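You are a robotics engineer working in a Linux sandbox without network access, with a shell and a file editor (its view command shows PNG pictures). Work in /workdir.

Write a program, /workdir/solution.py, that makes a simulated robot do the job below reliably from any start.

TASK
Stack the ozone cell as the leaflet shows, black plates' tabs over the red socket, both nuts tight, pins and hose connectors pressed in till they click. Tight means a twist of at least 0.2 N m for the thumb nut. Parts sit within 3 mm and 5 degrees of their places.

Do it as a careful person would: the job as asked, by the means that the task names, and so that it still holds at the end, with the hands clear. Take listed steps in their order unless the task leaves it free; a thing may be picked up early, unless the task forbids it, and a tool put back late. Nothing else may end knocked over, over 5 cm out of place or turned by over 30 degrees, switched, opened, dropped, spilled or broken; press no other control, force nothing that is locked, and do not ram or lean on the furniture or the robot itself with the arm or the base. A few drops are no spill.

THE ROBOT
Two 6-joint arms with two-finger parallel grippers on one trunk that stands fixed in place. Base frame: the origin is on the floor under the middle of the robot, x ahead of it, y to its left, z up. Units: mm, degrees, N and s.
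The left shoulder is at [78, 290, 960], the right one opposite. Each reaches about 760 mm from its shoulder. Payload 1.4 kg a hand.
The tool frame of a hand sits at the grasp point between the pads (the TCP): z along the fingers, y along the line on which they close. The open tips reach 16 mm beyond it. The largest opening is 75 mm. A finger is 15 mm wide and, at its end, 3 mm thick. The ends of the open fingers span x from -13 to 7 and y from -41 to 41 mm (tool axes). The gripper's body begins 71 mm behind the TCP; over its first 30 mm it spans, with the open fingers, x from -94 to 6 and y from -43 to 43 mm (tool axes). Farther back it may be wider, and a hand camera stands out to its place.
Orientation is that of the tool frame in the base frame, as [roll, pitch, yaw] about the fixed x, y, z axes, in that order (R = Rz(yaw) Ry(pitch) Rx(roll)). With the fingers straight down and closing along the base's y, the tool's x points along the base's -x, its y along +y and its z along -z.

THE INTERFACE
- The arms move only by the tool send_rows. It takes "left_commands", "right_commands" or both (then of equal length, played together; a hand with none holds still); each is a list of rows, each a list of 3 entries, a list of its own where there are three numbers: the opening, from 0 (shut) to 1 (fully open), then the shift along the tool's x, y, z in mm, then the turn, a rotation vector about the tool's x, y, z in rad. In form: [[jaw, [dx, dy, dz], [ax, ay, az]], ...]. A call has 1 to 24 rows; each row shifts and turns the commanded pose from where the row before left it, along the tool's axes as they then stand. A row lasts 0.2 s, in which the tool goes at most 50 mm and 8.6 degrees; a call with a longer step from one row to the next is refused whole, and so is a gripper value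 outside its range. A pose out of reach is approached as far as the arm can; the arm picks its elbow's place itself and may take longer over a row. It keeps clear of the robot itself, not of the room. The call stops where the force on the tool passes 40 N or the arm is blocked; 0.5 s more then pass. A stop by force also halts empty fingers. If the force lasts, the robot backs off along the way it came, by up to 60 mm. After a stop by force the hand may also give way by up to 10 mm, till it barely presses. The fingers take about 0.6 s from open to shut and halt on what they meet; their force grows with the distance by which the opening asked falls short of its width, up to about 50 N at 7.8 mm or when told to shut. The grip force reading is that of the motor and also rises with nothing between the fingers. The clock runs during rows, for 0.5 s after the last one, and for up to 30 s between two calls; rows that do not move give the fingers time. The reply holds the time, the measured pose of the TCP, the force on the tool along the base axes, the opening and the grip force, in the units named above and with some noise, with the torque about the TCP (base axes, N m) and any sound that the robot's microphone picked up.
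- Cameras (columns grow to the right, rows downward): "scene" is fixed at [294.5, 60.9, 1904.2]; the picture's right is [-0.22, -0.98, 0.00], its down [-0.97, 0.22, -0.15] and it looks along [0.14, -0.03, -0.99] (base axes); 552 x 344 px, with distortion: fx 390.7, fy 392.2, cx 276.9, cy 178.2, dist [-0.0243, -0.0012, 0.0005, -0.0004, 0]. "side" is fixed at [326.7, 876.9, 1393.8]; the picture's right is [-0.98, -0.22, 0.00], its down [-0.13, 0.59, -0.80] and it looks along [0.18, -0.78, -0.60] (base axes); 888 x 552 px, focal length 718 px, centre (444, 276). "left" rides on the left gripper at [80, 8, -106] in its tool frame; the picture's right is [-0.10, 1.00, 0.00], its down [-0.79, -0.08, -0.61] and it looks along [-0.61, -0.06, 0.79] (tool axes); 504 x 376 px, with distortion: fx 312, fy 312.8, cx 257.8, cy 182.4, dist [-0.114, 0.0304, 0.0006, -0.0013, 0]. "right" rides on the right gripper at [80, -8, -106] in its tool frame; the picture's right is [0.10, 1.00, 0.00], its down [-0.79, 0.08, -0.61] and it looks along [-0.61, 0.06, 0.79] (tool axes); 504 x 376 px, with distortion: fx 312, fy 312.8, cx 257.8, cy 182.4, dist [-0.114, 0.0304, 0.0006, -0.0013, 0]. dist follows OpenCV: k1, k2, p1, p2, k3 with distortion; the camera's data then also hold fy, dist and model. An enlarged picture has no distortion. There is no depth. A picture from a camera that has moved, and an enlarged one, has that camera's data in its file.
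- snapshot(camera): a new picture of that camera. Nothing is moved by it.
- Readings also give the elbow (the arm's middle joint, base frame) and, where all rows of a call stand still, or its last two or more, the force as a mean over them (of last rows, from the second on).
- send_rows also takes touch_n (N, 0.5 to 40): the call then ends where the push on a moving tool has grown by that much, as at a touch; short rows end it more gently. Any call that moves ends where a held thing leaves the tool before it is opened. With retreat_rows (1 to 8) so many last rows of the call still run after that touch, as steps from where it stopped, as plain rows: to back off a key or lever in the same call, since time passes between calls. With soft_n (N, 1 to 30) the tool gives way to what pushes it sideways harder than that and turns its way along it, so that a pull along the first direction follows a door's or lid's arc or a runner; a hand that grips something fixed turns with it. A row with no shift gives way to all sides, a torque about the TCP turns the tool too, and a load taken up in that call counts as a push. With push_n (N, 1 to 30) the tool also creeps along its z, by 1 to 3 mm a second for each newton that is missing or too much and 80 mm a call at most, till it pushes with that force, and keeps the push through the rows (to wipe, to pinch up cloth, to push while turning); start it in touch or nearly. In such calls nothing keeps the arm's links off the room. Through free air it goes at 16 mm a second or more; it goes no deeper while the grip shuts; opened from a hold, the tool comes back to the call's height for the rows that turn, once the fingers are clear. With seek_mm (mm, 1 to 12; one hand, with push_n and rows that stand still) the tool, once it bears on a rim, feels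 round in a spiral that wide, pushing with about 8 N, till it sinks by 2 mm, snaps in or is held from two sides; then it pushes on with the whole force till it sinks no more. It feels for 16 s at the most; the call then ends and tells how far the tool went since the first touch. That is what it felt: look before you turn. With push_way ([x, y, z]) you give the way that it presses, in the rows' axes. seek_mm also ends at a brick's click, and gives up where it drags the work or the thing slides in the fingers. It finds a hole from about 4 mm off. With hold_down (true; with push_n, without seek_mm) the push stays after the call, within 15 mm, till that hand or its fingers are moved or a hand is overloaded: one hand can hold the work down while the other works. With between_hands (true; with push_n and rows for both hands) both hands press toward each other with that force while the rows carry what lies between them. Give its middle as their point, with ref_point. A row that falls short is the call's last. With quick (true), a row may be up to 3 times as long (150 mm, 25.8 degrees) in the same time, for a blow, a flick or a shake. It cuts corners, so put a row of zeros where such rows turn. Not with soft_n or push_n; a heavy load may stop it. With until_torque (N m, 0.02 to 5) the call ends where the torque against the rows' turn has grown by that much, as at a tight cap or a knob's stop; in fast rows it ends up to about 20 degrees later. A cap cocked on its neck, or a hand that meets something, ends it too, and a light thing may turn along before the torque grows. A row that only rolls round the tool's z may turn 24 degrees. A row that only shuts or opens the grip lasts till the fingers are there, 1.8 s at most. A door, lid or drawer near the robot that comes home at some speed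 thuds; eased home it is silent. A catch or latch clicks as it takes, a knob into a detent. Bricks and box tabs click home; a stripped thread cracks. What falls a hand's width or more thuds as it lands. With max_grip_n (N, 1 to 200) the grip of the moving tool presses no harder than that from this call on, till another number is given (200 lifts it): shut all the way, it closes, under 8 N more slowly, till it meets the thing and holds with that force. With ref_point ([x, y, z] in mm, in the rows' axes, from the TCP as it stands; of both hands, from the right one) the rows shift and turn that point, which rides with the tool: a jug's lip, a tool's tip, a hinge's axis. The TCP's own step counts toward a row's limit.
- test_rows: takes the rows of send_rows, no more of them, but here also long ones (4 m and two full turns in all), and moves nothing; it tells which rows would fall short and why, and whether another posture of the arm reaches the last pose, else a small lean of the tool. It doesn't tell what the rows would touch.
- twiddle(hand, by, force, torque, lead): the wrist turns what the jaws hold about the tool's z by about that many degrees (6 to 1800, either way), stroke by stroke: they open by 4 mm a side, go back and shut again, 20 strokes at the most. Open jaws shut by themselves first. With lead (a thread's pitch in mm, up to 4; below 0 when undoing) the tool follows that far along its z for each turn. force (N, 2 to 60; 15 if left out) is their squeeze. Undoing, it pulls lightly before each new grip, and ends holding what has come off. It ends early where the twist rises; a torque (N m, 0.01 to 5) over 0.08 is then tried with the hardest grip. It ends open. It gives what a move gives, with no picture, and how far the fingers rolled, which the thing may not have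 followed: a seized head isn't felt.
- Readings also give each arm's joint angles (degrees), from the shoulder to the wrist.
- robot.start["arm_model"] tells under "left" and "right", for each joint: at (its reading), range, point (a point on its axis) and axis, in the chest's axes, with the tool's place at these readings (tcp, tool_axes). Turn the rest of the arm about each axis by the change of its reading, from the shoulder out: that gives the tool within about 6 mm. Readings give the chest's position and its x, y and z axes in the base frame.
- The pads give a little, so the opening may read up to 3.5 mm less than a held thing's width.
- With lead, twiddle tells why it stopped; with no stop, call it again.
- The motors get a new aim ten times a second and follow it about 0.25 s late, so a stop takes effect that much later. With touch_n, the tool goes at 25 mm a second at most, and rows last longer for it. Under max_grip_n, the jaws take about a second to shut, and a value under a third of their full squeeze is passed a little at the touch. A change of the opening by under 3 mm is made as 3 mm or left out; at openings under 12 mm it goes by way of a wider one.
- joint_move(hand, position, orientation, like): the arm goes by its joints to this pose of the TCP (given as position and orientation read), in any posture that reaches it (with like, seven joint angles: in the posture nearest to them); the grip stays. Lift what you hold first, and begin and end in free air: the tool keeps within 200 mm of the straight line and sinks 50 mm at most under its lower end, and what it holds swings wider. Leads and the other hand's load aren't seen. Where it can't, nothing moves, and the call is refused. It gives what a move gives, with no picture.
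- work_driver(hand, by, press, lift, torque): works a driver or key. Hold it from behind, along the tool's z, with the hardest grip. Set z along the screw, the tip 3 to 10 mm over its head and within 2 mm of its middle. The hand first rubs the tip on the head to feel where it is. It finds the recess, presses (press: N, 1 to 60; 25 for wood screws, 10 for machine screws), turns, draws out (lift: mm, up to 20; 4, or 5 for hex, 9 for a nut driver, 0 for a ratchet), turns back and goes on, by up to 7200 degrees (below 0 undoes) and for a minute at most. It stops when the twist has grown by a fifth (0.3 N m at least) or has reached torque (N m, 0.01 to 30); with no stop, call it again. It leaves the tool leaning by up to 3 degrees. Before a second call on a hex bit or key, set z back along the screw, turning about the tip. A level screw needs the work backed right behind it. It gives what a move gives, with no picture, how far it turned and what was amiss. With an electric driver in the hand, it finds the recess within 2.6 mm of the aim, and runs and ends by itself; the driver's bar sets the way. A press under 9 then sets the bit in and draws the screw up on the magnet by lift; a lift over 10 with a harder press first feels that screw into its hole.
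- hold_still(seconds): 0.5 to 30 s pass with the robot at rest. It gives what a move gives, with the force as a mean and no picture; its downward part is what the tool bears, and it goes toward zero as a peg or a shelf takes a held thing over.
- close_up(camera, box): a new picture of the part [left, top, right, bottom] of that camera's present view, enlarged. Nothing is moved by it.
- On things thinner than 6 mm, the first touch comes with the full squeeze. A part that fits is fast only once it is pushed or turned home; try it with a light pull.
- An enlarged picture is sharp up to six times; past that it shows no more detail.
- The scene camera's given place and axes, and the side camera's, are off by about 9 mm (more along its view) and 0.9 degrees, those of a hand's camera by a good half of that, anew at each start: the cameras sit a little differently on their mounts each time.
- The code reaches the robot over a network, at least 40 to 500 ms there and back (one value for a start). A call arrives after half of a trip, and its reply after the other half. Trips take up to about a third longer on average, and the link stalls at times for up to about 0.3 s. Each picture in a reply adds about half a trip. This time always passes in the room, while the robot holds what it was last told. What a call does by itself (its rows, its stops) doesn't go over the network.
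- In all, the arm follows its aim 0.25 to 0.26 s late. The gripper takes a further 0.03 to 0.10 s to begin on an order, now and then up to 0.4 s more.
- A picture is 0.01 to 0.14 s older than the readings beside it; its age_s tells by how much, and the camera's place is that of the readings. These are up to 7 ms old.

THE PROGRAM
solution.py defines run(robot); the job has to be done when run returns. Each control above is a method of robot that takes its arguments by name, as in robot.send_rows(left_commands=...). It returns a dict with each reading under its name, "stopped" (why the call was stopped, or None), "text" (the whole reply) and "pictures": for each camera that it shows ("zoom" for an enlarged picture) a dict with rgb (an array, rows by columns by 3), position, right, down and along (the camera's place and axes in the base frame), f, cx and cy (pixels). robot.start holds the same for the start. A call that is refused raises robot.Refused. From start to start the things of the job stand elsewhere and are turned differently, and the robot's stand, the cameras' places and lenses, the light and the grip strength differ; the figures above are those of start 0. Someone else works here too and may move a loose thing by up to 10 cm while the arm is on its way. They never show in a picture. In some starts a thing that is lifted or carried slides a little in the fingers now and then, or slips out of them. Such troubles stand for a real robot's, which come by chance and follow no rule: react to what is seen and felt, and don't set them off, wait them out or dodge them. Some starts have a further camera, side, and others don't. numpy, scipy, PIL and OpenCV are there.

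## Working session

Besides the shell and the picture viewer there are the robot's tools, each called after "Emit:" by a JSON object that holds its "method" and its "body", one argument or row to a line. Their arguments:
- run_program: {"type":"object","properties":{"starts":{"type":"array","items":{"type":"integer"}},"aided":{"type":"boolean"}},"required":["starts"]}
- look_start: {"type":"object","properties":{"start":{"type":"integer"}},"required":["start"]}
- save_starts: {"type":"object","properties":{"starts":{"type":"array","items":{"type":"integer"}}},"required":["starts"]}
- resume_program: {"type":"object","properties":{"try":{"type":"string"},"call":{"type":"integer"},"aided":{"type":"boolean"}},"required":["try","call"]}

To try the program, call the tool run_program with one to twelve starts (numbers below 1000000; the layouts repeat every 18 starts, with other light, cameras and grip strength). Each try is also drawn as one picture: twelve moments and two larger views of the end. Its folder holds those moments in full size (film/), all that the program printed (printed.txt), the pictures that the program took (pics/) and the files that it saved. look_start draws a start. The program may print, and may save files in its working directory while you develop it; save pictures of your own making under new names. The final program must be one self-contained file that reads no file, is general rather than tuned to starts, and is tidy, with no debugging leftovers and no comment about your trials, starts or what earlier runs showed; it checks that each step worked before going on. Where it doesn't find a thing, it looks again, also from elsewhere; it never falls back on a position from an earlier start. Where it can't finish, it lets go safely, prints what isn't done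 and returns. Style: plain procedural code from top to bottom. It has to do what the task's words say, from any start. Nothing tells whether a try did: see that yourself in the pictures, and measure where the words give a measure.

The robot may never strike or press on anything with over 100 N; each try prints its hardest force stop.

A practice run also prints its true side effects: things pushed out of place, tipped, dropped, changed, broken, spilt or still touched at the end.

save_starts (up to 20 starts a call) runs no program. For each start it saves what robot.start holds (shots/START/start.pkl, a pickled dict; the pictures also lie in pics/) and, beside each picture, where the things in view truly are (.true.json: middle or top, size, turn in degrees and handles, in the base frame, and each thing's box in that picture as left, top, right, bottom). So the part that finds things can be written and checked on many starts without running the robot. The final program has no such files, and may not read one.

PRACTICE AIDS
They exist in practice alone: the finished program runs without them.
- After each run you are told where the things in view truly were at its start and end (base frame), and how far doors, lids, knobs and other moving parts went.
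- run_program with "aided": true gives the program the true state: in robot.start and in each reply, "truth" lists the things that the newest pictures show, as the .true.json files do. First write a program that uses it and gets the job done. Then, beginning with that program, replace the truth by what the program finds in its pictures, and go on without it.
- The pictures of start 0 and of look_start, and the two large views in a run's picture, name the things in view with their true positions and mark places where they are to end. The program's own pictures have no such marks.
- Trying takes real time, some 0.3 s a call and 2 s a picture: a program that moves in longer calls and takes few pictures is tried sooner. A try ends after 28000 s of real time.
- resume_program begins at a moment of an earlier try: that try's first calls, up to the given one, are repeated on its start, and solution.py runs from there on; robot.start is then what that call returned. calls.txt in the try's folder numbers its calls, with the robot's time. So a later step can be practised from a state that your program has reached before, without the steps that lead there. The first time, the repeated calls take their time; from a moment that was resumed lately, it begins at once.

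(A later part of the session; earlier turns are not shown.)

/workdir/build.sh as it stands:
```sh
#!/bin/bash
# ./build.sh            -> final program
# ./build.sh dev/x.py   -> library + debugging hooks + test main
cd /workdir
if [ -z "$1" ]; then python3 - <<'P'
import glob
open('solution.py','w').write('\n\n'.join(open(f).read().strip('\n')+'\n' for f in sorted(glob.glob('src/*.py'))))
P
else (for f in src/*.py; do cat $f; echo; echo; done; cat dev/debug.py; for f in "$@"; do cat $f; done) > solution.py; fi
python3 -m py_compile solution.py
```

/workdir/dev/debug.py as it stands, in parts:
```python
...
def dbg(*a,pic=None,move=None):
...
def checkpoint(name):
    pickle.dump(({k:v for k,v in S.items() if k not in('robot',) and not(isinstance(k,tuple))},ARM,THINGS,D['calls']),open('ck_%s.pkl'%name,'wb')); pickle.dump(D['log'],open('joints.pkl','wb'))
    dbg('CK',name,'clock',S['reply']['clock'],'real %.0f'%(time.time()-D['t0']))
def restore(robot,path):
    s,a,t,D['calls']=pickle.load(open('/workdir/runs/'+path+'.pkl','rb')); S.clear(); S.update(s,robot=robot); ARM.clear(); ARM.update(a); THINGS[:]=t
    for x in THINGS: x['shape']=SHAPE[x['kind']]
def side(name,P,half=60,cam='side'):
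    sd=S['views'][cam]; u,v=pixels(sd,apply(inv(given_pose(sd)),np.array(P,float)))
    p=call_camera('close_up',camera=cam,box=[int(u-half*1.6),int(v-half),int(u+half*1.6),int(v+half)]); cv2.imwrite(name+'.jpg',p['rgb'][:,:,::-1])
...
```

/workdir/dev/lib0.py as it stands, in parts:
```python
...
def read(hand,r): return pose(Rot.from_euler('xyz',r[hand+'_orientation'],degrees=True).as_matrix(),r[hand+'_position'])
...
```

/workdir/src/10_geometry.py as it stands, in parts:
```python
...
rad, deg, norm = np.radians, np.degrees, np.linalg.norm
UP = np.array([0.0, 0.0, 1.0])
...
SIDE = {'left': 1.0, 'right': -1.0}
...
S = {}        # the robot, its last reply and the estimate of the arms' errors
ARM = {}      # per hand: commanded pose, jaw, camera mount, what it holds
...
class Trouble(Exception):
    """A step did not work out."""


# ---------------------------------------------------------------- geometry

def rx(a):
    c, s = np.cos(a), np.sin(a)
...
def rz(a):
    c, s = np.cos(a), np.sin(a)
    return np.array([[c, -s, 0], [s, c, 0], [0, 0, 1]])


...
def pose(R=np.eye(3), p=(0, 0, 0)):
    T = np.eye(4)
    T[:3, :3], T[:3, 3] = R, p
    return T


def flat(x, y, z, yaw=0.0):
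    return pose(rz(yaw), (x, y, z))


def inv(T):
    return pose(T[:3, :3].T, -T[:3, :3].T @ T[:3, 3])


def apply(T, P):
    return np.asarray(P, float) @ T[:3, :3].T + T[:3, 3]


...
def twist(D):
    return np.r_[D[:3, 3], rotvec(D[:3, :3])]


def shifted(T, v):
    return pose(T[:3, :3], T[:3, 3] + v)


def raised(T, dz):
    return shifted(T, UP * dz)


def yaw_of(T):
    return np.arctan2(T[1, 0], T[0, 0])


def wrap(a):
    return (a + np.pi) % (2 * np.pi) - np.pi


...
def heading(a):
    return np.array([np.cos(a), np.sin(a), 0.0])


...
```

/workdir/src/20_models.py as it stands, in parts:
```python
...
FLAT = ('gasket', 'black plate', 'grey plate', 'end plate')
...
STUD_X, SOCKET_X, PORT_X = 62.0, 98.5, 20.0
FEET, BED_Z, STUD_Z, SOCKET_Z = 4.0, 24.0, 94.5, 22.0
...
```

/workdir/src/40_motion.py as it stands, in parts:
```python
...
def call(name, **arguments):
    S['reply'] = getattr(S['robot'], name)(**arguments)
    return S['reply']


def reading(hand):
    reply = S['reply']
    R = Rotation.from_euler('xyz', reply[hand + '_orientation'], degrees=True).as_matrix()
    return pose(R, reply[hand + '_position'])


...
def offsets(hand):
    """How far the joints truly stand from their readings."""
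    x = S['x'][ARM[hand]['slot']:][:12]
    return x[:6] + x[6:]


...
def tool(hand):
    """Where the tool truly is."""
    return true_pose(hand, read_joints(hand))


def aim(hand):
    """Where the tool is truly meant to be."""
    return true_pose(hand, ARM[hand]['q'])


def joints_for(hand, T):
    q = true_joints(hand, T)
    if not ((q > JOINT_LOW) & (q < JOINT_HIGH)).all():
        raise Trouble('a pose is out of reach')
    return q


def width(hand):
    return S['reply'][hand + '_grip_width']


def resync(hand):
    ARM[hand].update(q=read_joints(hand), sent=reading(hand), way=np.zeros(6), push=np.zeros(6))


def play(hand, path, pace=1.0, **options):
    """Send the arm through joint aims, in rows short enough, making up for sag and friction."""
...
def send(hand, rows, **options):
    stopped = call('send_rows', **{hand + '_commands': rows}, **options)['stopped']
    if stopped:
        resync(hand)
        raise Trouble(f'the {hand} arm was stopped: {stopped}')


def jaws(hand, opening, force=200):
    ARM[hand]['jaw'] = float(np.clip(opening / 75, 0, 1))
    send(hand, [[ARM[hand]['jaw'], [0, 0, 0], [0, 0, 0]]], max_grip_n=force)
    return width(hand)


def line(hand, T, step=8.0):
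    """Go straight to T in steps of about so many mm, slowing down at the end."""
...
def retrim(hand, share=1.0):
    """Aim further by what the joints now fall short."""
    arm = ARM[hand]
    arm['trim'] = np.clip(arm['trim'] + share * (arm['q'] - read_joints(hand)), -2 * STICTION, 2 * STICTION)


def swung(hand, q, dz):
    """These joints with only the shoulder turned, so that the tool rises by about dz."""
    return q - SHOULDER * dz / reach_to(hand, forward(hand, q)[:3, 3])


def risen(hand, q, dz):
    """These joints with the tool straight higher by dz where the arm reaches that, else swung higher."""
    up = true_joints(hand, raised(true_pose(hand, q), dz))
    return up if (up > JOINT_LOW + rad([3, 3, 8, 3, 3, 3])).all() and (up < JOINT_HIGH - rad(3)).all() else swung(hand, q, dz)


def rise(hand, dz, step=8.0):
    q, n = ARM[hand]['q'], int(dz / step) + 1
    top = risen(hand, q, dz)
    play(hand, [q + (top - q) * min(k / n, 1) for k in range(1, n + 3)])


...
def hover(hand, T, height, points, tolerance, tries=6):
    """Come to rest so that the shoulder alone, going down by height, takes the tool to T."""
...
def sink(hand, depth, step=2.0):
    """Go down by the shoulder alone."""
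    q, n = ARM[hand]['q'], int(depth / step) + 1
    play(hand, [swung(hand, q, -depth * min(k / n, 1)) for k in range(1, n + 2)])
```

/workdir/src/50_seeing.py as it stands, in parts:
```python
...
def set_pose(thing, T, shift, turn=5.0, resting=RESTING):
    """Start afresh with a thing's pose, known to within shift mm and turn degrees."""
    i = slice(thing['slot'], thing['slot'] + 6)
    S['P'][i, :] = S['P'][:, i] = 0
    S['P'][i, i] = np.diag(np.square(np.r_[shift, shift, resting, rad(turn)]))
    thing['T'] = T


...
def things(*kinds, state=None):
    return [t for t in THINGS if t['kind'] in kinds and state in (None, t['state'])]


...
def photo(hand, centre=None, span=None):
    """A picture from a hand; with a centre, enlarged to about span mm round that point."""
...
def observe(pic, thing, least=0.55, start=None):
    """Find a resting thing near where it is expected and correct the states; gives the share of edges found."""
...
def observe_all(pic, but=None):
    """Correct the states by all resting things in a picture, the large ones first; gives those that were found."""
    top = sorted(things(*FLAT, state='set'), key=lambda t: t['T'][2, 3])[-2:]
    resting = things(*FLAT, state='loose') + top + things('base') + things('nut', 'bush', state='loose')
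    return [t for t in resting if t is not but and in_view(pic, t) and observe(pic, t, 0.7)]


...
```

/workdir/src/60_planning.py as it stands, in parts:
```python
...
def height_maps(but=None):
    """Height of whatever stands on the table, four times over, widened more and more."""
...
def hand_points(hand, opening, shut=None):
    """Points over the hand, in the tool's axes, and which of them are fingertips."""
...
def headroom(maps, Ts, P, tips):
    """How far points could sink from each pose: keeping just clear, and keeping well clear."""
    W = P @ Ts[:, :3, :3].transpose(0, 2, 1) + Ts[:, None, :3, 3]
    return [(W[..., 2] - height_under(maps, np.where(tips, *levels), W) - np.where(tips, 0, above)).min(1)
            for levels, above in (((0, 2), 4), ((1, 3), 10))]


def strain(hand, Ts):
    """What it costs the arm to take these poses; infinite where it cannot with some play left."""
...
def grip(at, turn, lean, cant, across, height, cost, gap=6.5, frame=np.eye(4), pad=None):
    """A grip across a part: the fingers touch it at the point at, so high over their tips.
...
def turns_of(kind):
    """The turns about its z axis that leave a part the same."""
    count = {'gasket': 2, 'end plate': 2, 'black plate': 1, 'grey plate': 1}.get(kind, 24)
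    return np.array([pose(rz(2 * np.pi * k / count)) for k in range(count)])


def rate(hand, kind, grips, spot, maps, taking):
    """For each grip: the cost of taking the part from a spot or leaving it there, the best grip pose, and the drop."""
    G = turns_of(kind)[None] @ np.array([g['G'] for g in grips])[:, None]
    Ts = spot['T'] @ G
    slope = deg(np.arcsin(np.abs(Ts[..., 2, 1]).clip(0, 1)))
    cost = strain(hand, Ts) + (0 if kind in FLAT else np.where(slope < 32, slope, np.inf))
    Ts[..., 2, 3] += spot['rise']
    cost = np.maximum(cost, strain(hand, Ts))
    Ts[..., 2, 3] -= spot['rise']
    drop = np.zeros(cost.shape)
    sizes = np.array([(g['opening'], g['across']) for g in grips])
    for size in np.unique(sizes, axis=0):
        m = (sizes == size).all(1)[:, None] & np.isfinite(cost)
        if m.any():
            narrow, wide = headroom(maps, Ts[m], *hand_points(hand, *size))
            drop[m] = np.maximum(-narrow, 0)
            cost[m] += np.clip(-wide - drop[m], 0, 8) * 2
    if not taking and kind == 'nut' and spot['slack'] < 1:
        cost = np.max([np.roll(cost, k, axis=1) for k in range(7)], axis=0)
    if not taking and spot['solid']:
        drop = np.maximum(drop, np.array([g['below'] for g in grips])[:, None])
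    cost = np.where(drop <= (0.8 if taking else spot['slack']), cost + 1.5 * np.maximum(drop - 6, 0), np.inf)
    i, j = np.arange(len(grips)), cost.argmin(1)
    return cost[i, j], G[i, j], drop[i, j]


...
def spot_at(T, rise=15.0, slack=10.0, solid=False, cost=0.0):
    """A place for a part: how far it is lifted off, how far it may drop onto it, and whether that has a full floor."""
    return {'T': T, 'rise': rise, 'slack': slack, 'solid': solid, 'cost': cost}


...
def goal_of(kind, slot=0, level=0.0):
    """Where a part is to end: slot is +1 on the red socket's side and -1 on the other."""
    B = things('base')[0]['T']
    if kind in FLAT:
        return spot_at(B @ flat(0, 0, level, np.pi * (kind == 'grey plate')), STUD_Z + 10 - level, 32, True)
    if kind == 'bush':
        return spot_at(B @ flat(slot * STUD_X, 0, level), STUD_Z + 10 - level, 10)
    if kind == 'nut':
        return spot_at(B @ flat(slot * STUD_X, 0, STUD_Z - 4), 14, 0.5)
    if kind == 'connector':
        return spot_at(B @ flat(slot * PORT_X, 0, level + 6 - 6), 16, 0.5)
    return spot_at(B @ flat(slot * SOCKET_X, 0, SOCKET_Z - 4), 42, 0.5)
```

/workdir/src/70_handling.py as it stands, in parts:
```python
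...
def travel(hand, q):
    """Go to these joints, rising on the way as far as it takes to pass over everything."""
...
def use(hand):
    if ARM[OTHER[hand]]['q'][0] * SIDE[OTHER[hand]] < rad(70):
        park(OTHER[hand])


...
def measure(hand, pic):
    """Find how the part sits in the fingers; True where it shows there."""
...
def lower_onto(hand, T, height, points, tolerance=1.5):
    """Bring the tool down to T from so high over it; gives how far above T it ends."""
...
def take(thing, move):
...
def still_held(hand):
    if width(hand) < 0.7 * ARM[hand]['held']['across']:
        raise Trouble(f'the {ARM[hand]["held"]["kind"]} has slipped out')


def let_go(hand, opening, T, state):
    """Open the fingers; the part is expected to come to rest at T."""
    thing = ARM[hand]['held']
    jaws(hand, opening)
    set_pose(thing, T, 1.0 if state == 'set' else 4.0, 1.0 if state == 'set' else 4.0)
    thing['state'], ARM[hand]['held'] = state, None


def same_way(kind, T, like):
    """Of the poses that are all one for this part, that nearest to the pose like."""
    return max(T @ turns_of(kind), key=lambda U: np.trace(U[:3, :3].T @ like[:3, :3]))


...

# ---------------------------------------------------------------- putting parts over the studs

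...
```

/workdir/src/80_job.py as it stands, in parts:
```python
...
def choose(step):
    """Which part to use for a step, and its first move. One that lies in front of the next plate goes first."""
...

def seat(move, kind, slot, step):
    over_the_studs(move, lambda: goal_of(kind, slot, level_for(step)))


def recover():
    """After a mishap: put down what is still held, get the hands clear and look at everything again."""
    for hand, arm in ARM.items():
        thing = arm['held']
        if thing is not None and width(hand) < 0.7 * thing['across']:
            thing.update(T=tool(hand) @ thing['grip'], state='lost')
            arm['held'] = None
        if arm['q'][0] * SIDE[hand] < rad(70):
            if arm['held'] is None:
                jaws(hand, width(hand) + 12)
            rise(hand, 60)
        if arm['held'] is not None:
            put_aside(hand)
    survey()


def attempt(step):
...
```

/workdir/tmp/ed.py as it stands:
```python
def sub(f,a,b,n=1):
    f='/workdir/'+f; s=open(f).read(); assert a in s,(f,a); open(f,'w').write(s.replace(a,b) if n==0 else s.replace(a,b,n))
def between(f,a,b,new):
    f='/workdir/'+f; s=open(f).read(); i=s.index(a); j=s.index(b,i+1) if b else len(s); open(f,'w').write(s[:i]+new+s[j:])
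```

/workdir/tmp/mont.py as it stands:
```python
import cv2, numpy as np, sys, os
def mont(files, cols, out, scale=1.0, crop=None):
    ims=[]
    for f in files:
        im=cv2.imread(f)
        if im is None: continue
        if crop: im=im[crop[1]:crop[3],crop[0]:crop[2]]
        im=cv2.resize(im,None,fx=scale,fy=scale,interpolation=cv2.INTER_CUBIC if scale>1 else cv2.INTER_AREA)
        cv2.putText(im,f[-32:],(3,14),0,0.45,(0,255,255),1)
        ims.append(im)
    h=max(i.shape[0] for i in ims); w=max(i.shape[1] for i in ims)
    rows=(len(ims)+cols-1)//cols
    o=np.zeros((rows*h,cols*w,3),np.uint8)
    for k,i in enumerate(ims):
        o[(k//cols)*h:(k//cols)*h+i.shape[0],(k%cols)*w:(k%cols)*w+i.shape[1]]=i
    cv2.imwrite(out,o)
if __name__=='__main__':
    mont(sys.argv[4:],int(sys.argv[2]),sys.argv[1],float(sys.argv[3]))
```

View /workdir/tmp/m.png

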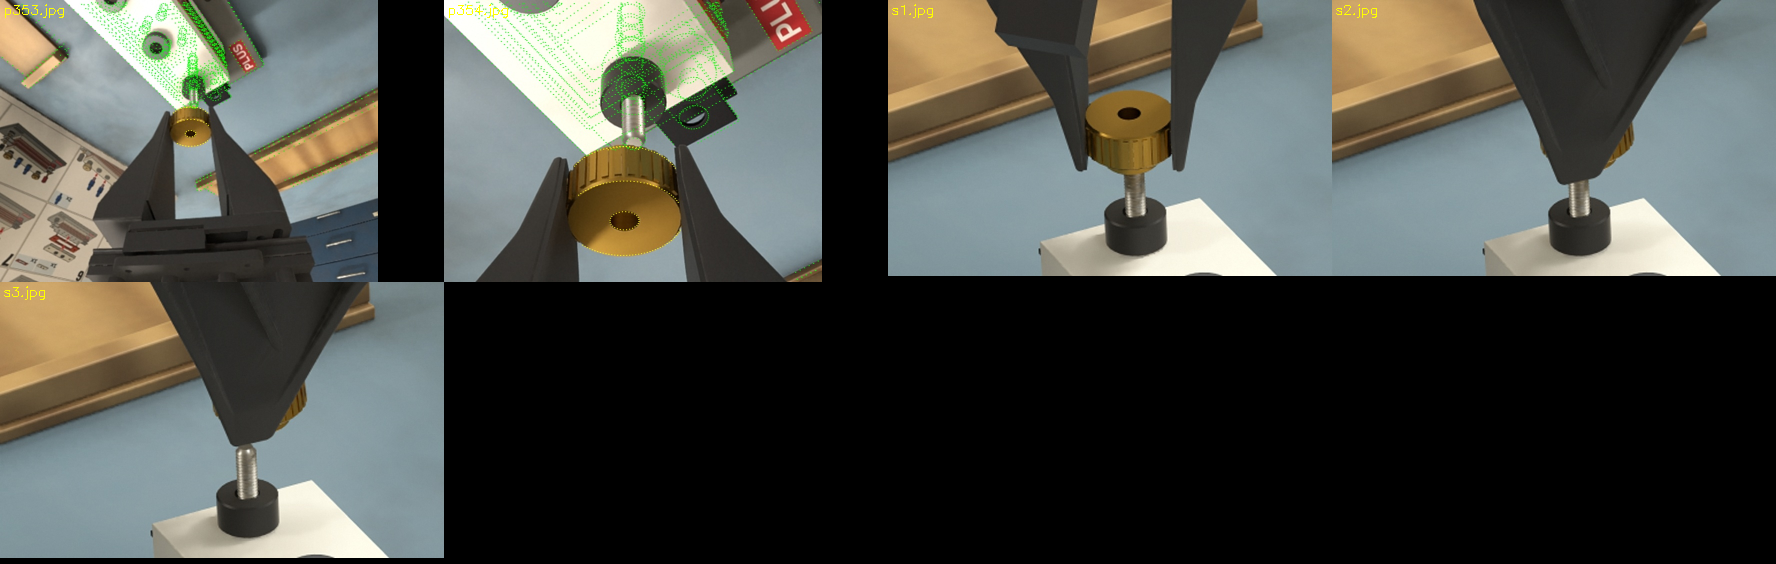

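```bash
cd /workdir; cat > dev/nlib.py <<'E'
def turn_about(hand, centre, angle, dz=0.0, step=7.0, **options):
    A = aim(hand); n = int(abs(deg(angle)) / step) + 1
    play(hand, [joints_for(hand, pose(rz(angle * s), centre + UP * dz * s) @ pose(p=-centre) @ A) for s in np.r_[np.arange(1, n + 1) / n, 1, 1]], **options)
def st(hand,tag):
    B=things('base')[0]['T']; t=S['nut']
    T=inv(B)@tool(hand)@t['grip']; A=inv(B)@aim(hand)@t['grip']
    dbg(tag,T[:3,3],'yaw %.0f'%deg(yaw_of(T)),'aim',A[:3,3],'%.0f'%deg(yaw_of(A)),'tilt',deg(T[:2,2]),S['reply'][hand+'_force'],S['reply'][hand+'_moment'],width(hand))
B=lambda:things('base')[0]['T']
E
cat dev/nlib.py - > dev/n2.py <<'E'
@guarded
def run(robot):
    restore(robot,'024_start6/ck_on'); hand=S['hand']; thing=S['nut']
    down=(tool(hand)[:3,:3].T@-UP).tolist()
    call('send_rows',**{hand+'_commands':[[0,[0,0,0],[0,0,0]]]*3},push_n=8,seek_mm=3,push_way=down); st(hand,'seek')
    resync(hand); ARM[hand]['trim']*=0
    side('s1',apply(B(),[STUD_X,0,95]),20)
    for k in range(3):
        turn_about(hand,apply(B(),[STUD_X,0,0]),rad(-30),dz=-2); st(hand,'turn')
    side('s2',apply(B(),[STUD_X,0,95]),20)
    checkpoint('turned')
    for k in range(6):
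        play(hand,[swung(hand,ARM[hand]['q'],3)]*3); st(hand,'pull')
    side('s3',apply(B(),[STUD_X,0,95]),20)
E
./build.sh dev/n2.py
```

```text
(no output)
```

Emit:
{"method": "resume_program", "body": {
  "try": "024_start6",
  "call": 361
}}

```text
start 6: the program ran to its end; ended at 1050 s after 13 calls; force stops 0; side effects: cell nut is still touched; picture: runs/025_start6/film.png
truly, at the start (base frame, mm): cell gasket middle [362.0, 343.0, 759.0], turned -84.0 degrees; anode plate middle [525.0, 378.0, 758.0], turned -84.0 degrees; cell gasket middle [444.0, 352.0, 759.0], turned -84.0 degrees; cathode plate middle [608.0, 387.0, 758.0], turned -84.0 degrees; cell gasket middle [412.0, -215.0, 759.0], turned -101.0 degrees; anode plate middle [660.0, -245.0, 758.0], turned -101.0 degrees; cell gasket middle [494.0, -231.0, 759.0], turned -101.0 degrees; cathode plate middle [578.0, -229.0, 758.0], turned -101.0 degrees; cell gasket middle [632.0, -29.0, 759.0], turned -95.0 degrees; end plate middle [623.0, 142.0, 749.0], turned -84.0 degrees; spacer bush middle [365.0, 169.0, 745.0], turned 177.0 degrees; spacer bush middle [442.0, -108.0, 745.0], turned 106.0 degrees; thumb nut middle [379.0, -49.0, 748.0], turned 164.0 degrees; hose connector middle [701.0, -331.0, 748.0], turned -51.0 degrees; red terminal pin middle [533.0, -397.0, 787.0], turned 172.0 degrees; thumb nut middle [372.0, 4.0, 748.0], turned 96.0 degrees
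truly, at the end (base frame, mm): cell gasket middle [501.0, 40.0, 784.0], turned 90.0 degrees; anode plate middle [499.0, 58.0, 774.0], turned -90.0 degrees; cell gasket middle [501.0, 39.0, 770.0], turned 90.0 degrees; cathode plate middle [499.0, 22.0, 795.0], turned 90.0 degrees; cell gasket middle [500.0, 39.0, 791.0], turned -90.0 degrees; anode plate middle [501.0, 57.0, 788.0], turned -90.0 degrees; cell gasket middle [501.0, 40.0, 777.0], turned -90.0 degrees; cathode plate middle [500.0, 23.0, 781.0], turned 90.0 degrees; cell gasket middle [500.0, 39.0, 798.0], turned -90.0 degrees; end plate middle [500.0, 40.0, 810.0], turned -90.0 degrees; spacer bush middle [500.0, 101.0, 818.0], turned -136.0 degrees; spacer bush middle [500.0, -22.0, 818.0], turned 91.0 degrees; thumb nut middle [500.0, 102.0, 836.0], turned 147.0 degrees; hose connector middle [701.0, -331.0, 748.0], turned -51.0 degrees; red terminal pin middle [533.0, -397.0, 787.0], turned 172.0 degrees; thumb nut middle [372.0, 4.0, 748.0], turned 96.0 degrees
```

```bash
cd /workdir; cut -c1-320 runs/025_start6/log.txt; cd runs/025_start6; python3 ../../tmp/mont.py ../../tmp/m.png 4 0.5 s1.jpg s2.jpg s3.jpg
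```

```text
362 TEXT the left tool went since the first touch: [-0.1, -1.1, -10.5] / stopped in row 3 (left hand): it sank and bears again, or is held from two sides; the commanded pose is now the measured one
362 seek [60.3 1. 84.4] yaw -16 aim [62.8 1.6 87.9] -15 tilt [1.2 1. ] (0.10 -0.40 1.00) (0.09 0.14 -0.03) 25.2
364 turn [61.3 0.7 84.7] yaw -46 aim [60.7 1.6 82.4] -46 tilt [1.2 0.6] (0.50 -1.20 -1.40) (0.12 0.07 0.04) 24.8
365 turn [61.4 0.7 84.2] yaw -76 aim [61.4 2. 80.4] -76 tilt [0.9 0.1] (1.00 -1.40 2.80) (0.12 0.02 -0.01) 24.8
366 turn [61.8 0.8 83.6] yaw -106 aim [62.1 2. 78.4] -106 tilt [0.6 -0.3] (-2.90 0.00 3.10) (0.14 -0.04 0.03) 24.8
367 CK turned clock 1039.6 real 97
368 pull [61.6 0.7 84.4] yaw -106 aim [61.8 1.3 81.3] -106 tilt [0.6 -0.2] (0.10 -1.30 0.50) (0.20 -0.10 0.06) 24.8
369 pull [61.6 0.8 84.6] yaw -106 aim [61.4 0.5 84.2] -106 tilt [0.6 -0.2] (1.20 -0.70 -1.60) (0.19 -0.08 0.00) 24.8
370 pull [61.7 0.8 84.7] yaw -106 aim [61.1 -0.2 87. ] -106 tilt [0.6 -0.2] (-1.60 -0.20 -3.60) (0.17 -0.16 0.03) 24.8
371 pull [61.4 0.5 84.9] yaw -106 aim [60.8 -0.9 89.9] -106 tilt [0.7 -0.1] (0.00 -1.80 -3.10) (0.25 -0.09 0.04) 24.8
372 pull [61.5 0.5 85. ] yaw -106 aim [60.5 -1.6 92.7] -106 tilt [0.7 -0.1] (0.20 -0.40 -4.70) (0.21 -0.10 0.02) 24.8
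373 pull [61.4 0.4 85.3] yaw -106 aim [60.2 -2.3 95.6] -106 tilt [0.6 0. ] (3.60 -3.20 -3.90) (0.32 -0.09 0.04) 24.8
```

```bash
cd /workdir
python3 - <<'E'
import sys; sys.path.insert(0,'tmp'); from ed import *
sub('src/60_planning.py',"""    if not taking and kind == 'nut' and spot['slack'] < 1:
        cost = np.max([np.roll(cost, k, axis=1) for k in range(7)], axis=0)
""","")
E
cat dev/nlib.py - > dev/n3.py <<'E'
def best_stroke(nut):
    maps, turns, best = height_maps(nut), turns_of('nut'), (-np.inf,)
    for hand in SIDE:
        for lean in range(-30, 41, 5):
            G = turns @ grip([0, 0, 11], 0, lean, 0, 26, 9.5, 0)['G']
            Ts = nut['T'] @ G
            easy = (strain(hand, Ts) < 12) & (headroom(maps, Ts, *hand_points(hand, 42))[0] > 6)
            for j in range(24):
                n = min(int(np.argmin(np.roll(easy[::-1], j + 1))) - 1, 12)
                best = max(best, (n - abs(lean) / 6, hand, G[j], rad(15 * n),lean), key=lambda b: b[0])
    return best[1:]
@guarded
def run(robot):
    restore(robot,'025_start6/ck_turned'); hand=S['hand']; nut=S['nut']
    let_go(hand,42,B()@flat(STUD_X,0,84),'set'); rise(hand,30)
    hand,G,angle,lean=best_stroke(nut); dbg(hand,deg(angle),lean)
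    centre=nut['T'][:3,3]; nut['grip']=inv(G)
    travel(hand,risen(hand,joints_for(hand,nut['T']@G),25))
    lower_onto(hand,nut['T']@G,25,np.zeros((1,3))); st(hand,'down')
    total=0
    for k in range(14):
        jaws(hand,0); st(hand,'shut')
        done=0; step=rad(45)
        while done<angle-0.01:
            a=min(step,angle-done); turn_about(hand,centre,-a,-a/2/np.pi); done+=a; total+=a
            mz=S['reply'][hand+'_moment'][2]
            if mz>0.1 or k==0: st(hand,'  turn %.0f'%deg(total))
            if mz>0.1: step=rad(4)
            elif total>rad(1500): step=rad(15)
            if mz>0.6: break
        st(hand,'end %.0f'%deg(total))
        jaws(hand,42)
        if mz>0.6: break
        turn_about(hand,centre,done); retrim(hand,0.5)
        if k==7: checkpoint('late')
    rise(hand,30); pic=photo(hand); dbg('after',pic=pic)
    side('s1',apply(B(),[STUD_X,0,85]),25)
    checkpoint('tight')
E
./build.sh dev/n3.py
```

```text
(no output)
```

Emit:
{"method": "resume_program", "body": {
  "try": "025_start6",
  "call": 367
}}

```text
start 6: the program ran to its end; ended at 1361 s after 140 calls; force stops 0; side effects: none; picture: runs/026_start6/film.png
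truly, at the start (base frame, mm): cell gasket middle [362.0, 343.0, 759.0], turned -84.0 degrees; anode plate middle [525.0, 378.0, 758.0], turned -84.0 degrees; cell gasket middle [444.0, 352.0, 759.0], turned -84.0 degrees; cathode plate middle [608.0, 387.0, 758.0], turned -84.0 degrees; cell gasket middle [412.0, -215.0, 759.0], turned -101.0 degrees; anode plate middle [660.0, -245.0, 758.0], turned -101.0 degrees; cell gasket middle [494.0, -231.0, 759.0], turned -101.0 degrees; cathode plate middle [578.0, -229.0, 758.0], turned -101.0 degrees; cell gasket middle [632.0, -29.0, 759.0], turned -95.0 degrees; end plate middle [623.0, 142.0, 749.0], turned -84.0 degrees; spacer bush middle [365.0, 169.0, 745.0], turned 177.0 degrees; spacer bush middle [442.0, -108.0, 745.0], turned 106.0 degrees; thumb nut middle [379.0, -49.0, 748.0], turned 164.0 degrees; hose connector middle [701.0, -331.0, 748.0], turned -51.0 degrees; red terminal pin middle [533.0, -397.0, 787.0], turned 172.0 degrees; thumb nut middle [372.0, 4.0, 748.0], turned 96.0 degrees
truly, at the end (base frame, mm): cell gasket middle [501.0, 40.0, 784.0], turned 90.0 degrees; anode plate middle [499.0, 58.0, 774.0], turned -90.0 degrees; cell gasket middle [501.0, 40.0, 770.0], turned 90.0 degrees; cathode plate middle [499.0, 22.0, 795.0], turned 90.0 degrees; cell gasket middle [500.0, 40.0, 791.0], turned -90.0 degrees; anode plate middle [500.0, 57.0, 787.0], turned -90.0 degrees; cell gasket middle [501.0, 40.0, 777.0], turned -90.0 degrees; cathode plate middle [500.0, 23.0, 781.0], turned 90.0 degrees; cell gasket middle [500.0, 39.0, 798.0], turned -90.0 degrees; end plate middle [500.0, 40.0, 809.0], turned -90.0 degrees; spacer bush middle [499.0, 102.0, 817.0], turned -137.0 degrees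; spacer bush middle [499.0, -22.0, 818.0], turned 91.0 degrees; thumb nut middle [500.0, 102.0, 830.0], turned -174.0 degrees; hose connector middle [701.0, -331.0, 748.0], turned -51.0 degrees; red terminal pin middle [533.0, -397.0, 787.0], turned 172.0 degrees; thumb nut middle [372.0, 4.0, 748.0], turned 96.0 degrees
```

```bash
cd /workdir; cut -c1-200 runs/026_start6/log.txt | sed 's/tilt//; s/yaw//' | tail -70
```

```text
369 left 180.0 5
372 down [63.1 0.2 82.1]  0 aim [62. -0. 84.] -0  [-0.2 0.1] (-0.30 -0.10 1.10) (0.02 0.02 0.01) 41.8
373 shut [62.5 0. 81.1]  0 aim [62. -0. 84.] -0  [-0.1 -0.1] (-1.70 0.50 0.00) (0.07 -0.06 -0.01) 24.5
374 turn 45 [60.4 0.1 81.4]  -45 aim [62. -0. 83.9] -45  [0.2 0.1] (-2.30 1.20 0.20) (0.05 -0.02 0.02) 24.5
375 turn 90 [59.1 -0.6 81.9]  -90 aim [62. -0. 83.8] -90  [0.2 0.3] (3.30 -2.20 0.10) (0.00 0.04 0.04) 24.5
376 turn 135 [58.9 0.3 81.6]  -135 aim [62. -0. 83.6] -135  [0.3 0.5] (3.90 -1.80 -0.10) (0.09 0.24 0.01) 24.5
377 turn 180 [60.4 0.5 81.1]  -180 aim [62. -0. 83.5] -180  [0.4 0.5] (1.50 -0.50 -1.20) (-0.02 0.10 0.02) 24.5
377 end 180 [60.4 0.5 81.1]  -180 aim [62. -0. 83.5] -180  [0.4 0.5] (1.50 -0.50 -1.20) (-0.02 0.10 0.02) 24.5
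381 shut [63.1 -0.3 80.3]  0 aim [62. -0. 83.5] -0  [-0.1 -0. ] (-0.30 -0.50 -0.40) (-0.05 0.00 -0.04) 24.5
385 end 360 [60.4 1. 80. ]  -180 aim [62. -0. 83.] -180  [0.1 0.2] (1.90 -1.10 0.10) (-0.10 -0.01 0.04) 24.5
389 shut [62. 0.8 81.5]  0 aim [62. -0. 83.] 0  [-0.1 -0. ] (-2.50 -0.10 0.00) (0.02 0.09 0.00) 24.5
393 end 540 [61.3 -0.2 81. ]  -180 aim [62. -0. 82.5] -180  [-0.1 0.6] (2.00 -1.80 0.30) (0.11 0.25 0.07) 24.5
397 shut [62.6 -0.4 81.9]  0 aim [62. -0. 82.5] 0  [0.2 0.2] (2.60 -2.30 1.10) (0.01 0.15 -0.05) 24.5
401 end 720 [60.5 0.6 81.5]  -180 aim [62. -0. 82.] -180  [0.2 0.4] (2.50 -1.90 -0.20) (-0.11 -0.07 0.02) 24.5
405 shut [62.4 0.2 81.9]  -0 aim [62. -0. 82.] 0  [-0.1 -0.2] (1.50 -1.70 0.30) (0.13 -0.07 0.00) 24.5
409 end 900 [60.8 0.3 81.3]  -180 aim [62. -0. 81.5] -180  [0.3 0.4] (2.20 -1.90 -0.30) (0.02 0.17 0.03) 24.5
413 shut [62.5 -0.2 82.9]  0 aim [62. -0. 81.5] 0  [0.2 0. ] (2.30 -1.40 0.00) (0.09 0.07 0.00) 24.1
417 end 1080 [60.7 0.2 82.6]  -179 aim [62. -0. 81.] -180  [0.1 0.8] (2.80 -1.20 0.40) (0.00 0.18 0.06) 24.1
421 shut [62.3 -0.2 81.4]  0 aim [62. -0. 81.] 0  [0. -0.1] (2.10 -2.00 0.40) (0.13 0.16 0.04) 24.5
425 end 1260 [60.8 0.1 80.6]  -180 aim [62. -0. 80.5] -180  [0.4 0.7] (3.70 -2.30 0.40) (0.20 0.32 0.06) 24.5
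429 shut [62.6 -0.5 80.9]  0 aim [62. -0. 80.5] 0  [-0.1 0. ] (1.60 -1.70 -0.30) (-0.01 0.00 -0.01) 24.5
433 end 1440 [60.8 0.4 80.4]  -180 aim [62. -0. 80.] -180  [0.4 0.7] (6.30 -3.60 0.40) (0.22 0.35 0.05) 24.5
436 CK late clock 1227.3 real 345
437 shut [62.4 -0.1 79.9]  0 aim [62. -0. 80.] 0  [-0.1 0.1] (1.90 -2.00 0.10) (0.08 0.12 -0.01) 24.5
445 end 1620 [61.3 -0.2 79.1]  -180 aim [62. -0. 79.5] -180  [0.1 0.9] (3.10 -2.40 -0.30) (0.16 0.26 0.05) 24.5
449 shut [62. 0.5 79.3]  0 aim [62. -0. 79.5] 0  [0.1 0.2] (1.50 -1.10 -0.10) (-0.13 -0.12 -0.04) 24.5
459 end 1800 [61.3 -0.6 78.5]  -179 aim [62. -0. 79.] -180  [0.1 0.7] (2.10 -1.10 -0.30) (-0.14 -0.04 0.05) 24.5
463 shut [62.6 -0.2 78.6]  0 aim [62. -0. 79.] 0  [0.1 -0. ] (3.60 -2.10 -0.90) (0.21 0.24 -0.05) 24.5
473 end 1980 [60.5 0.6 77.7]  -179 aim [62. -0. 78.5] -180  [0.3 0.5] (3.10 -2.40 0.90) (0.05 0.12 0.06) 24.5
477 shut [61.9 0.4 78. ]  0 aim [62. -0. 78.5] 0  [0.2 -0. ] (4.10 -1.80 -0.30) (0.05 0.14 0.01) 24.5
478 turn 2025 [60. 1.5 77.3]  -44 aim [62. -0. 78.4] -45  [-0.1 -0.4] (-2.40 0.40 -0.40) (-0.11 0.07 0.11) 24.5
479 turn 2029 [60. 1.5 77.3]  -48 aim [62. -0. 78.4] -49  [-0.1 -0.7] (-3.80 2.00 -0.40) (0.10 -0.08 0.11) 24.5
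480 turn 2033 [59.9 1.4 77.3]  -52 aim [62. -0. 78.4] -53  [-0. -0.4] (-1.70 -0.70 0.80) (0.20 0.13 0.12) 24.5
482 turn 2052 [59.7 0.8 77.6]  -71 aim [62. -0. 78.3] -72  [-0.2 -0.3] (0.50 -0.90 0.50) (0.18 -0.09 0.12) 24.5
483 turn 2056 [59.9 0.7 77.6]  -75 aim [62. -0. 78.3] -76  [-0.2 -0.2] (0.50 -2.00 0.70) (0.12 -0.10 0.12) 24.5
484 turn 2060 [60. 0.9 78. ]  -79 aim [62. -0. 78.3] -80  [-0.3 -0.2] (0.80 -0.90 -0.20) (-0.02 -0.04 0.13) 24.5
485 turn 2064 [60.1 0.7 78.3]  -83 aim [62. -0. 78.3] -84  [-0.2 -0. ] (3.00 -2.50 0.20) (0.03 0.06 0.14) 24.5
486 turn 2068 [59.9 0.6 78.1]  -87 aim [62. -0. 78.3] -88  [-0.2 -0.1] (2.60 -2.20 -0.90) (0.11 -0.12 0.16) 24.5
487 turn 2072 [59.9 0.7 78. ]  -90 aim [62. -0. 78.2] -92  [-0.2 0. ] (1.10 -1.60 0.30) (0.03 -0.14 0.20) 24.5
488 turn 2076 [59.7 0.6 78. ]  -94 aim [62. -0. 78.2] -96  [-0.2 0. ] (1.30 -1.60 0.40) (0.03 -0.14 0.13) 24.5
489 turn 2080 [59.7 0.4 77.8]  -99 aim [62. -0. 78.2] -100  [-0.3 0.1] (1.80 -1.70 0.30) (0.05 -0.18 0.16) 24.5
490 turn 2084 [59.8 0.3 77.7]  -103 aim [62. -0. 78.2] -104  [-0.3 0.1] (3.60 -1.20 -0.40) (0.03 -0.15 0.17) 24.5
491 turn 2088 [59.8 0.3 77.7]  -107 aim [62. -0. 78.2] -108  [-0.3 0.1] (3.80 -1.50 0.00) (-0.06 0.19 0.19) 24.5
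492 turn 2092 [60. 0.3 77.8]  -111 aim [62. -0. 78.2] -112  [-0.3 0.1] (1.70 -1.20 -0.80) (0.01 -0.19 0.12) 24.5
493 turn 2096 [59.9 0.3 77.9]  -115 aim [62. -0. 78.2] -116  [-0.1 0.3] (4.00 -2.10 -0.70) (0.03 0.21 0.17) 24.5
494 turn 2100 [60.1 0.5 77.6]  -118 aim [62. -0. 78.2] -120  [-0.1 0.3] (-1.20 -1.00 0.10) (-0.01 -0.29 0.21) 24.5
495 turn 2104 [59.9 0.3 77.9]  -122 aim [62. -0. 78.2] -124  [-0. 0.3] (2.10 -1.70 0.50) (-0.04 -0.25 0.17) 24.5
496 turn 2108 [59.8 0.5 77.7]  -127 aim [62. -0. 78.1] -128  [0.1 0.5] (1.30 -0.40 -0.90) (0.04 0.21 0.15) 24.5
497 turn 2112 [59.7 0.3 77.8]  -130 aim [62. -0. 78.1] -132  [-0.1 0.3] (1.20 -0.70 0.10) (-0.08 -0.16 0.16) 24.5
498 turn 2116 [59.9 0.7 77.8]  -134 aim [62. -0. 78.1] -136  [0.1 0.3] (0.30 -0.60 0.40) (-0.11 -0.22 0.15) 24.5
499 turn 2120 [59.8 0.7 77.7]  -139 aim [62. -0. 78.1] -140  [0.1 0.5] (1.00 -1.10 -0.20) (-0.04 -0.07 0.17) 24.5
500 turn 2124 [59.7 0.2 77.5]  -142 aim [62. -0. 78.1] -144  [0.2 0.6] (3.10 -1.10 -0.30) (0.06 0.11 0.19) 24.5
501 turn 2128 [59.9 0.3 77.4]  -146 aim [62. -0. 78.1] -148  [0.2 0.5] (2.20 -1.20 -0.20) (0.09 0.26 0.28) 24.5
502 turn 2132 [59.9 0.2 77.5]  -149 aim [62. -0. 78.1] -152  [0.3 0.9] (2.90 -2.40 -0.90) (0.18 0.29 0.57) 24.5
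503 turn 2136 [60.8 0.3 77.4]  -151 aim [62. -0. 78.1] -156  [0.1 0.7] (2.20 -1.70 -0.20) (-0.07 -0.02 0.69) 24.5
503 end 2136 [60.8 0.3 77.4]  -151 aim [62. -0. 78.1] -156  [0.1 0.7] (2.20 -1.70 -0.20) (-0.07 -0.02 0.69) 24.5
506 after <p506>
507 CK tight clock 1360.1 real 634
```

```bash
cd /workdir
python3 - <<'E'
import sys; sys.path.insert(0,'tmp'); from ed import *
sub('src/10_geometry.py','''    """A step did not work out."""
''','''    """A step did not work out."""


class Stopped(Trouble):
    """The robot ended a call early."""
''')
sub('src/40_motion.py',"raise Trouble(f'the {hand} arm was stopped: {stopped}')","raise Stopped(f'the {hand} arm was stopped: {stopped}')")
s=open('src/70_handling.py').read()
i=s.index('# ---------------------------------------------------------------- putting parts over the studs')
open('src/70_handling.py','w').write(s[:i].rstrip()+'\n')
open('tmp/old_studs.py','w').write(s[i:])
E
cat build.sh; cat tmp/ed.py; sed -n 1,40p dev/o7.py
```

```text
#!/bin/bash
# ./build.sh            -> final program
# ./build.sh dev/x.py   -> library + debugging hooks + test main
cd /workdir
if [ -z "$1" ]; then python3 - <<'P'
import glob
open('solution.py','w').write('\n\n'.join(open(f).read().strip('\n')+'\n' for f in sorted(glob.glob('src/*.py'))))
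P
else (for f in src/*.py; do cat $f; echo; echo; done; cat dev/debug.py; for f in "$@"; do cat $f; done) > solution.py; fi
python3 -m py_compile solution.py
def sub(f,a,b,n=1):
    f='/workdir/'+f; s=open(f).read(); assert a in s,(f,a); open(f,'w').write(s.replace(a,b) if n==0 else s.replace(a,b,n))
def between(f,a,b,new):
    f='/workdir/'+f; s=open(f).read(); i=s.index(a); j=s.index(b,i+1) if b else len(s); open(f,'w').write(s[:i]+new+s[j:])
exec(open('/workdir/dev/o6.py').read().split("if __name__=='__main__':\n  for s in SS:\n    t0")[0])
def loadw(s):
    a,b,c=pickle.load(open(f'/workdir/tmp/w{s}.pkl','rb')); S.clear(); S.update(a); THINGS[:]=b; ARM.update(c)
    for t in THINGS: t['shape']=SHAPE[t['kind']]; t['home']=t['T']
def do(step):
    out=[]; kind,slot=STEPS[step]
    for n in range(5):
        try: t,m=choose(step)
        except Trouble:
            t=things(kind,state='loose')[0]; out.append('%s(%d,%d) FAIL'%(kind[:3],*t['T'][:2,3])); t.update(T=goal_of(kind,slot,level_for(step))['T'],state='set'); return ' '.join(out)
        S['in work']=t
        if n==0 or t is not last: out.append('%s(%d,%d)'%(t['kind'][:3],*t['T'][:2,3]))
        last=t
        out.append(desc(t,m))
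        t['T']=shifted(t['T'],m['shift']) if 'hook' in m else m['spot']['T']
        if m.get('final'): t['state']='set'; return ' '.join(out)
    return ' '.join(out)+' LOOP'
if __name__=='__main__':
  for s in SS:
    loadw(s); t0=time.time(); R=[do(k) for k in range(len(STEPS))]
    print('==',s,'%.0fs'%(time.time()-t0),' | '.join(R))
```

```bash
cd /workdir; cat > src/75_fitting.py <<'E'
# ---------------------------------------------------------------- putting parts in their places

LEDGE_Z = 77.0


def base_pose():
    return things('base')[0]['T']


def height_of(T):
    return (inv(base_pose()) @ T)[2, 3]


def held_height(hand):
    return height_of(tool(hand) @ ARM[hand]['held']['grip'])


def tool_over(move, z, dx=0.0, dy=0.0, turn=0.0):
    """The tool pose that holds the part over its place at height z, shifted along the base's axes and turned."""
    thing, B = ARM[move['hand']]['held'], base_pose()
    T = B @ move['place']
    return shifted(T, B[:3, :3] @ [dx, dy, z - height_of(T)]) @ pose(rz(turn)) @ inv(thing['grip'])


def look_at_base(hand):
    """One picture for the base and for the part in the fingers."""
    pic = photo(hand)
    held = measure(hand, pic)
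    seen = observe_all(pic)
    dbg('base', [t['kind'] for t in seen], S['last fit'][1:], deg(offsets(hand)), pic=pic)
    return held


def bring_over(move, z):
    """Carry the held part to height z over its place, and look at both."""
    hand = move['hand']
    thing = ARM[hand]['held']
    T = move['spot']['T']
    move['place'] = inv(base_pose()) @ same_way(thing['kind'], T, T @ move['turned'] @ thing['grip'])
    views = [tool_over(move, z, 0, dy) for dy in (50, -50)] if thing['kind'] in FLAT else []
    view = [T for T in views if np.isfinite(strain(hand, T))] + [tool_over(move, z)]
    travel(hand, joints_for(hand, view[0]))
    hover(hand, view[0], 0, np.zeros((1, 3)), 99, tries=1)
    still_held(hand)
    look_at_base(hand)


def feel_in(hand, span):
    """Let the tool feel round in a spiral till the held part sinks."""
    try:
        send(hand, [[ARM[hand]['jaw'], [0, 0, 0], [0, 0, 0]]] * 3, push_n=8, seek_mm=span,
             push_way=(-reading(hand)[2, :3]).tolist())
    except Stopped:
        pass
    dbg('felt', held_height(hand))


def enter(move, mouth, depth):
    """Lower the held part by depth past the height mouth, trying round about where it bears on a rim."""
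    hand = move['hand']
    thing = ARM[hand]['held']
    large = thing['kind'] in FLAT
    points = np.array([[-STUD_X, 0, 0], [STUD_X, 0, 0]] if large else [[0.0, 0, 0]])
    for k, (dx, dy) in enumerate([(0, 0), (0, 0)] + [heading(a)[:2] * 1.9 for a in rad([0, 120, 240, 180, 300, 60])]):
        miss = hover(hand, tool_over(move, mouth, dx, dy), 7 if large else 5, apply(thing['grip'], points), 0.5)
        sink(hand, held_height(hand) - mouth + depth + 7)
        dbg('land', k, miss, (inv(base_pose()) @ tool(hand) @ thing['grip'])[:3, 3], S['reply'][hand + '_force'], width(hand))
        if held_height(hand) > mouth - depth and not large:
            feel_in(hand, 3)
        still_held(hand)
        if held_height(hand) < mouth - depth:
            return
        play(hand, [swung(hand, joints_for(hand, tool_over(move, mouth)), 8)] * 3, pace=0.3)
        look_at_base(hand)
    raise Trouble(f'the {thing["kind"]} does not go into its place')


def over_the_studs(move):
    """Thread a flat part or a bush over the studs and let it go on the stack."""
    hand = move['hand']
    thing = ARM[hand]['held']
    bring_over(move, STUD_Z + 18)
    enter(move, STUD_Z, 6)
    for dx, dy, turn in ((0, 0, 0), (0, 3, 0), (0, -3, 0), (3, 0, 0), (-3, 0, 0), (0, 0, 2), (0, 0, -2)):
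        line(hand, tool_over(move, LEDGE_Z + 5, dx, dy, rad(turn)), 4)
        line(hand, tool_over(move, max(LEDGE_Z - 12, move['place'][2, 3]), dx, dy, rad(turn)), 4)
        dbg('ledge', dx, dy, turn, held_height(hand), S['reply'][hand + '_force'])
        if held_height(hand) < LEDGE_Z - 3:
            break
    else:
        raise Trouble(f'the {thing["kind"]} sticks on the studs')
    line(hand, tool_over(move, move['place'][2, 3] + move['drop'] + 1), 4)
    dbg('low', move['place'][2, 3], held_height(hand), S['reply'][hand + '_force'], width(hand))
    let_go(hand, move['grip']['opening'], base_pose() @ move['place'], 'set')
    rise(hand, 40)
    pic = photo(hand)
    observe_all(pic)
    set_pose(thing, thing['T'], 1.5, 1.5, np.r_[4, rad([3, 3])])
    share = observe(pic, thing)
    dbg('set', share, twist(inv(base_pose() @ move['place']) @ thing['T']) * [1, 1, 1, 57, 57, 57], pic=pic)


# ---------------------------------------------------------------- the thumb nuts

NUT_START, NUT_END, NUT_OPENING = 84.0, 78.0, 42.0


def onto_the_thread(move):
    """Slip a nut over its stud, down to where its thread begins."""
    hand = move['hand']
    bring_over(move, STUD_Z + 14)
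    enter(move, STUD_Z, 4)
    line(hand, tool_over(move, NUT_START - 4), 3)
    dbg('low', held_height(hand), S['reply'][hand + '_force'])
    let_go(hand, NUT_OPENING, base_pose() @ flat(*move['place'][:2, 3], NUT_START), 'set')
    rise(hand, 30)


def longest_stroke(nut):
    """The hand, the grip and the turn of the longest easy clockwise stroke."""
    maps, turns, best = height_maps(nut), turns_of('nut'), (-np.inf,)
    for hand in SIDE:
        for lean in range(-30, 41, 5):
            G = turns @ grip([0, 0, 11], 0, lean, 0, 26, 9.5, 0)['G']
            Ts = nut['T'] @ G
            easy = (strain(hand, Ts) < 12) & (headroom(maps, Ts, *hand_points(hand, NUT_OPENING))[0] > 5)
            for j in range(len(turns)):
                n = min(int(np.argmin(np.roll(easy[::-1], j + 1))) - 1, 12)
                best = max(best, (n - abs(lean) / 6, hand, G[j], rad(15 * n)), key=lambda b: b[0])
    if best[3] < rad(40):
        raise Trouble('there is no room to turn the nut')
    return best[1:]


def turn_to(hand, nut, G, start, end, step, **options):
    """Turn the hand about the nut's axis, clockwise from one angle to another."""
    angles = np.r_[np.linspace(start, end, int(abs(end - start) / step) + 2)[1:], end]
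    play(hand, [joints_for(hand, nut['T'] @ pose(rz(-a)) @ G) for a in angles], **options)


def turned_by(hand, nut, G):
    return np.pi / 2 - wrap(yaw_of(inv(nut['T']) @ tool(hand) @ inv(G)) + np.pi / 2)


def screw_down(nut):
    """Turn a nut stroke by stroke till it is tight; gives by how many turns it went."""
    hand, G, stroke = longest_stroke(nut)
    use(hand)
    jaws(hand, NUT_OPENING)
    travel(hand, risen(hand, joints_for(hand, nut['T'] @ G), 40))
    observe_all(photo(hand))
    lower_onto(hand, nut['T'] @ G, 25, np.zeros((1, 3)))
    total = 0.0
    while total < 9 * 2 * np.pi:
        if not 21 < jaws(hand, 0) < 29:
            raise Trouble('the fingers missed the nut')
        nut['T'], start, done = raised(nut['T'], -3), 0.0, stroke
        try:
            turn_to(hand, nut, G, 0, stroke, rad(6.5 if total < rad(1700) else 4), until_torque=0.3)
        except Stopped:
            done = turned_by(hand, nut, G)
        twists = [S['reply'][hand + '_moment'][2]]
        while twists[-1] > 0.12 and min(twists[-2:]) < 0.4 and done < stroke + rad(9):
            done += rad(1.5)
            turn_to(hand, nut, G, done, done, 1)
            twists.append(S['reply'][hand + '_moment'][2])
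        dbg('stroke', deg(total), deg(done), twists, (inv(nut['T']) @ tool(hand) @ inv(G))[:3, 3], S['reply'][hand + '_force'])
        total += done
        nut['T'] = raised(nut['T'], 3 - done / (2 * np.pi))
        jaws(hand, NUT_OPENING)
        if min(twists[-2:]) >= 0.4:
            rise(hand, 35)
            return total / (2 * np.pi)
        turn_to(hand, nut, G, done, 0, rad(6.5))
        retrim(hand, 0.5)
    raise Trouble('the nut does not get tight')
E
python3 - <<'E'
import sys; sys.path.insert(0,'tmp'); from ed import *
between('src/80_job.py','def seat(','def recover','''def seat(move, kind, slot, step):
    thing = ARM[move['hand']]['held']
    if kind == 'nut':
        onto_the_thread(move)
        dbg('turns', screw_down(thing))
    else:
        over_the_studs(move)


''')
sub('src/60_planning.py',"STUD_Z + 10 - level, 32, True)","STUD_Z + 10 - level, min(32, 69 - level), True)")
sub('src/60_planning.py',"spot_at(B @ flat(slot * STUD_X, 0, STUD_Z - 4), 14, 0.5)","spot_at(B @ flat(slot * STUD_X, 0, 82), 26, 0.5)")
E
cat dev/nlib.py - > dev/n4.py <<'E'
@guarded
def run(robot):
    restore(robot,'026_start6/ck_tight')
    S['nut']['T']=raised(S['nut']['T'],-6)
    attempt(13); checkpoint('13')
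    dbg('again', screw_down(S['nut'])); checkpoint('13b')
    thing,move=choose(14); dbg('move',thing['T'][:3,3],move=(thing,move)); S['nut']=thing
    take(thing,move); hand=S['hand']=move['hand']; S['move']=move
    bring_over(move,45+14)
    pic=photo(hand,apply(B(),[SOCKET_X,0,50]),70); dbg('zoom',pic=pic)
    checkpoint('pin')
    enter(move,45,5); st(hand,'in')
    for z in (30,23): line(hand,tool_over(move,z),3); st(hand,'line')
    for k in range(3): sink(hand,4,1); st(hand,'sink')
    side('s1',apply(B(),[SOCKET_X,0,50]),30)
    checkpoint('socket')
    feel_in(hand,3); st(hand,'felt')
    side('s2',apply(B(),[SOCKET_X,0,50]),30)
    checkpoint('felt')
E
./build.sh dev/n4.py
```

```text
(no output)
```

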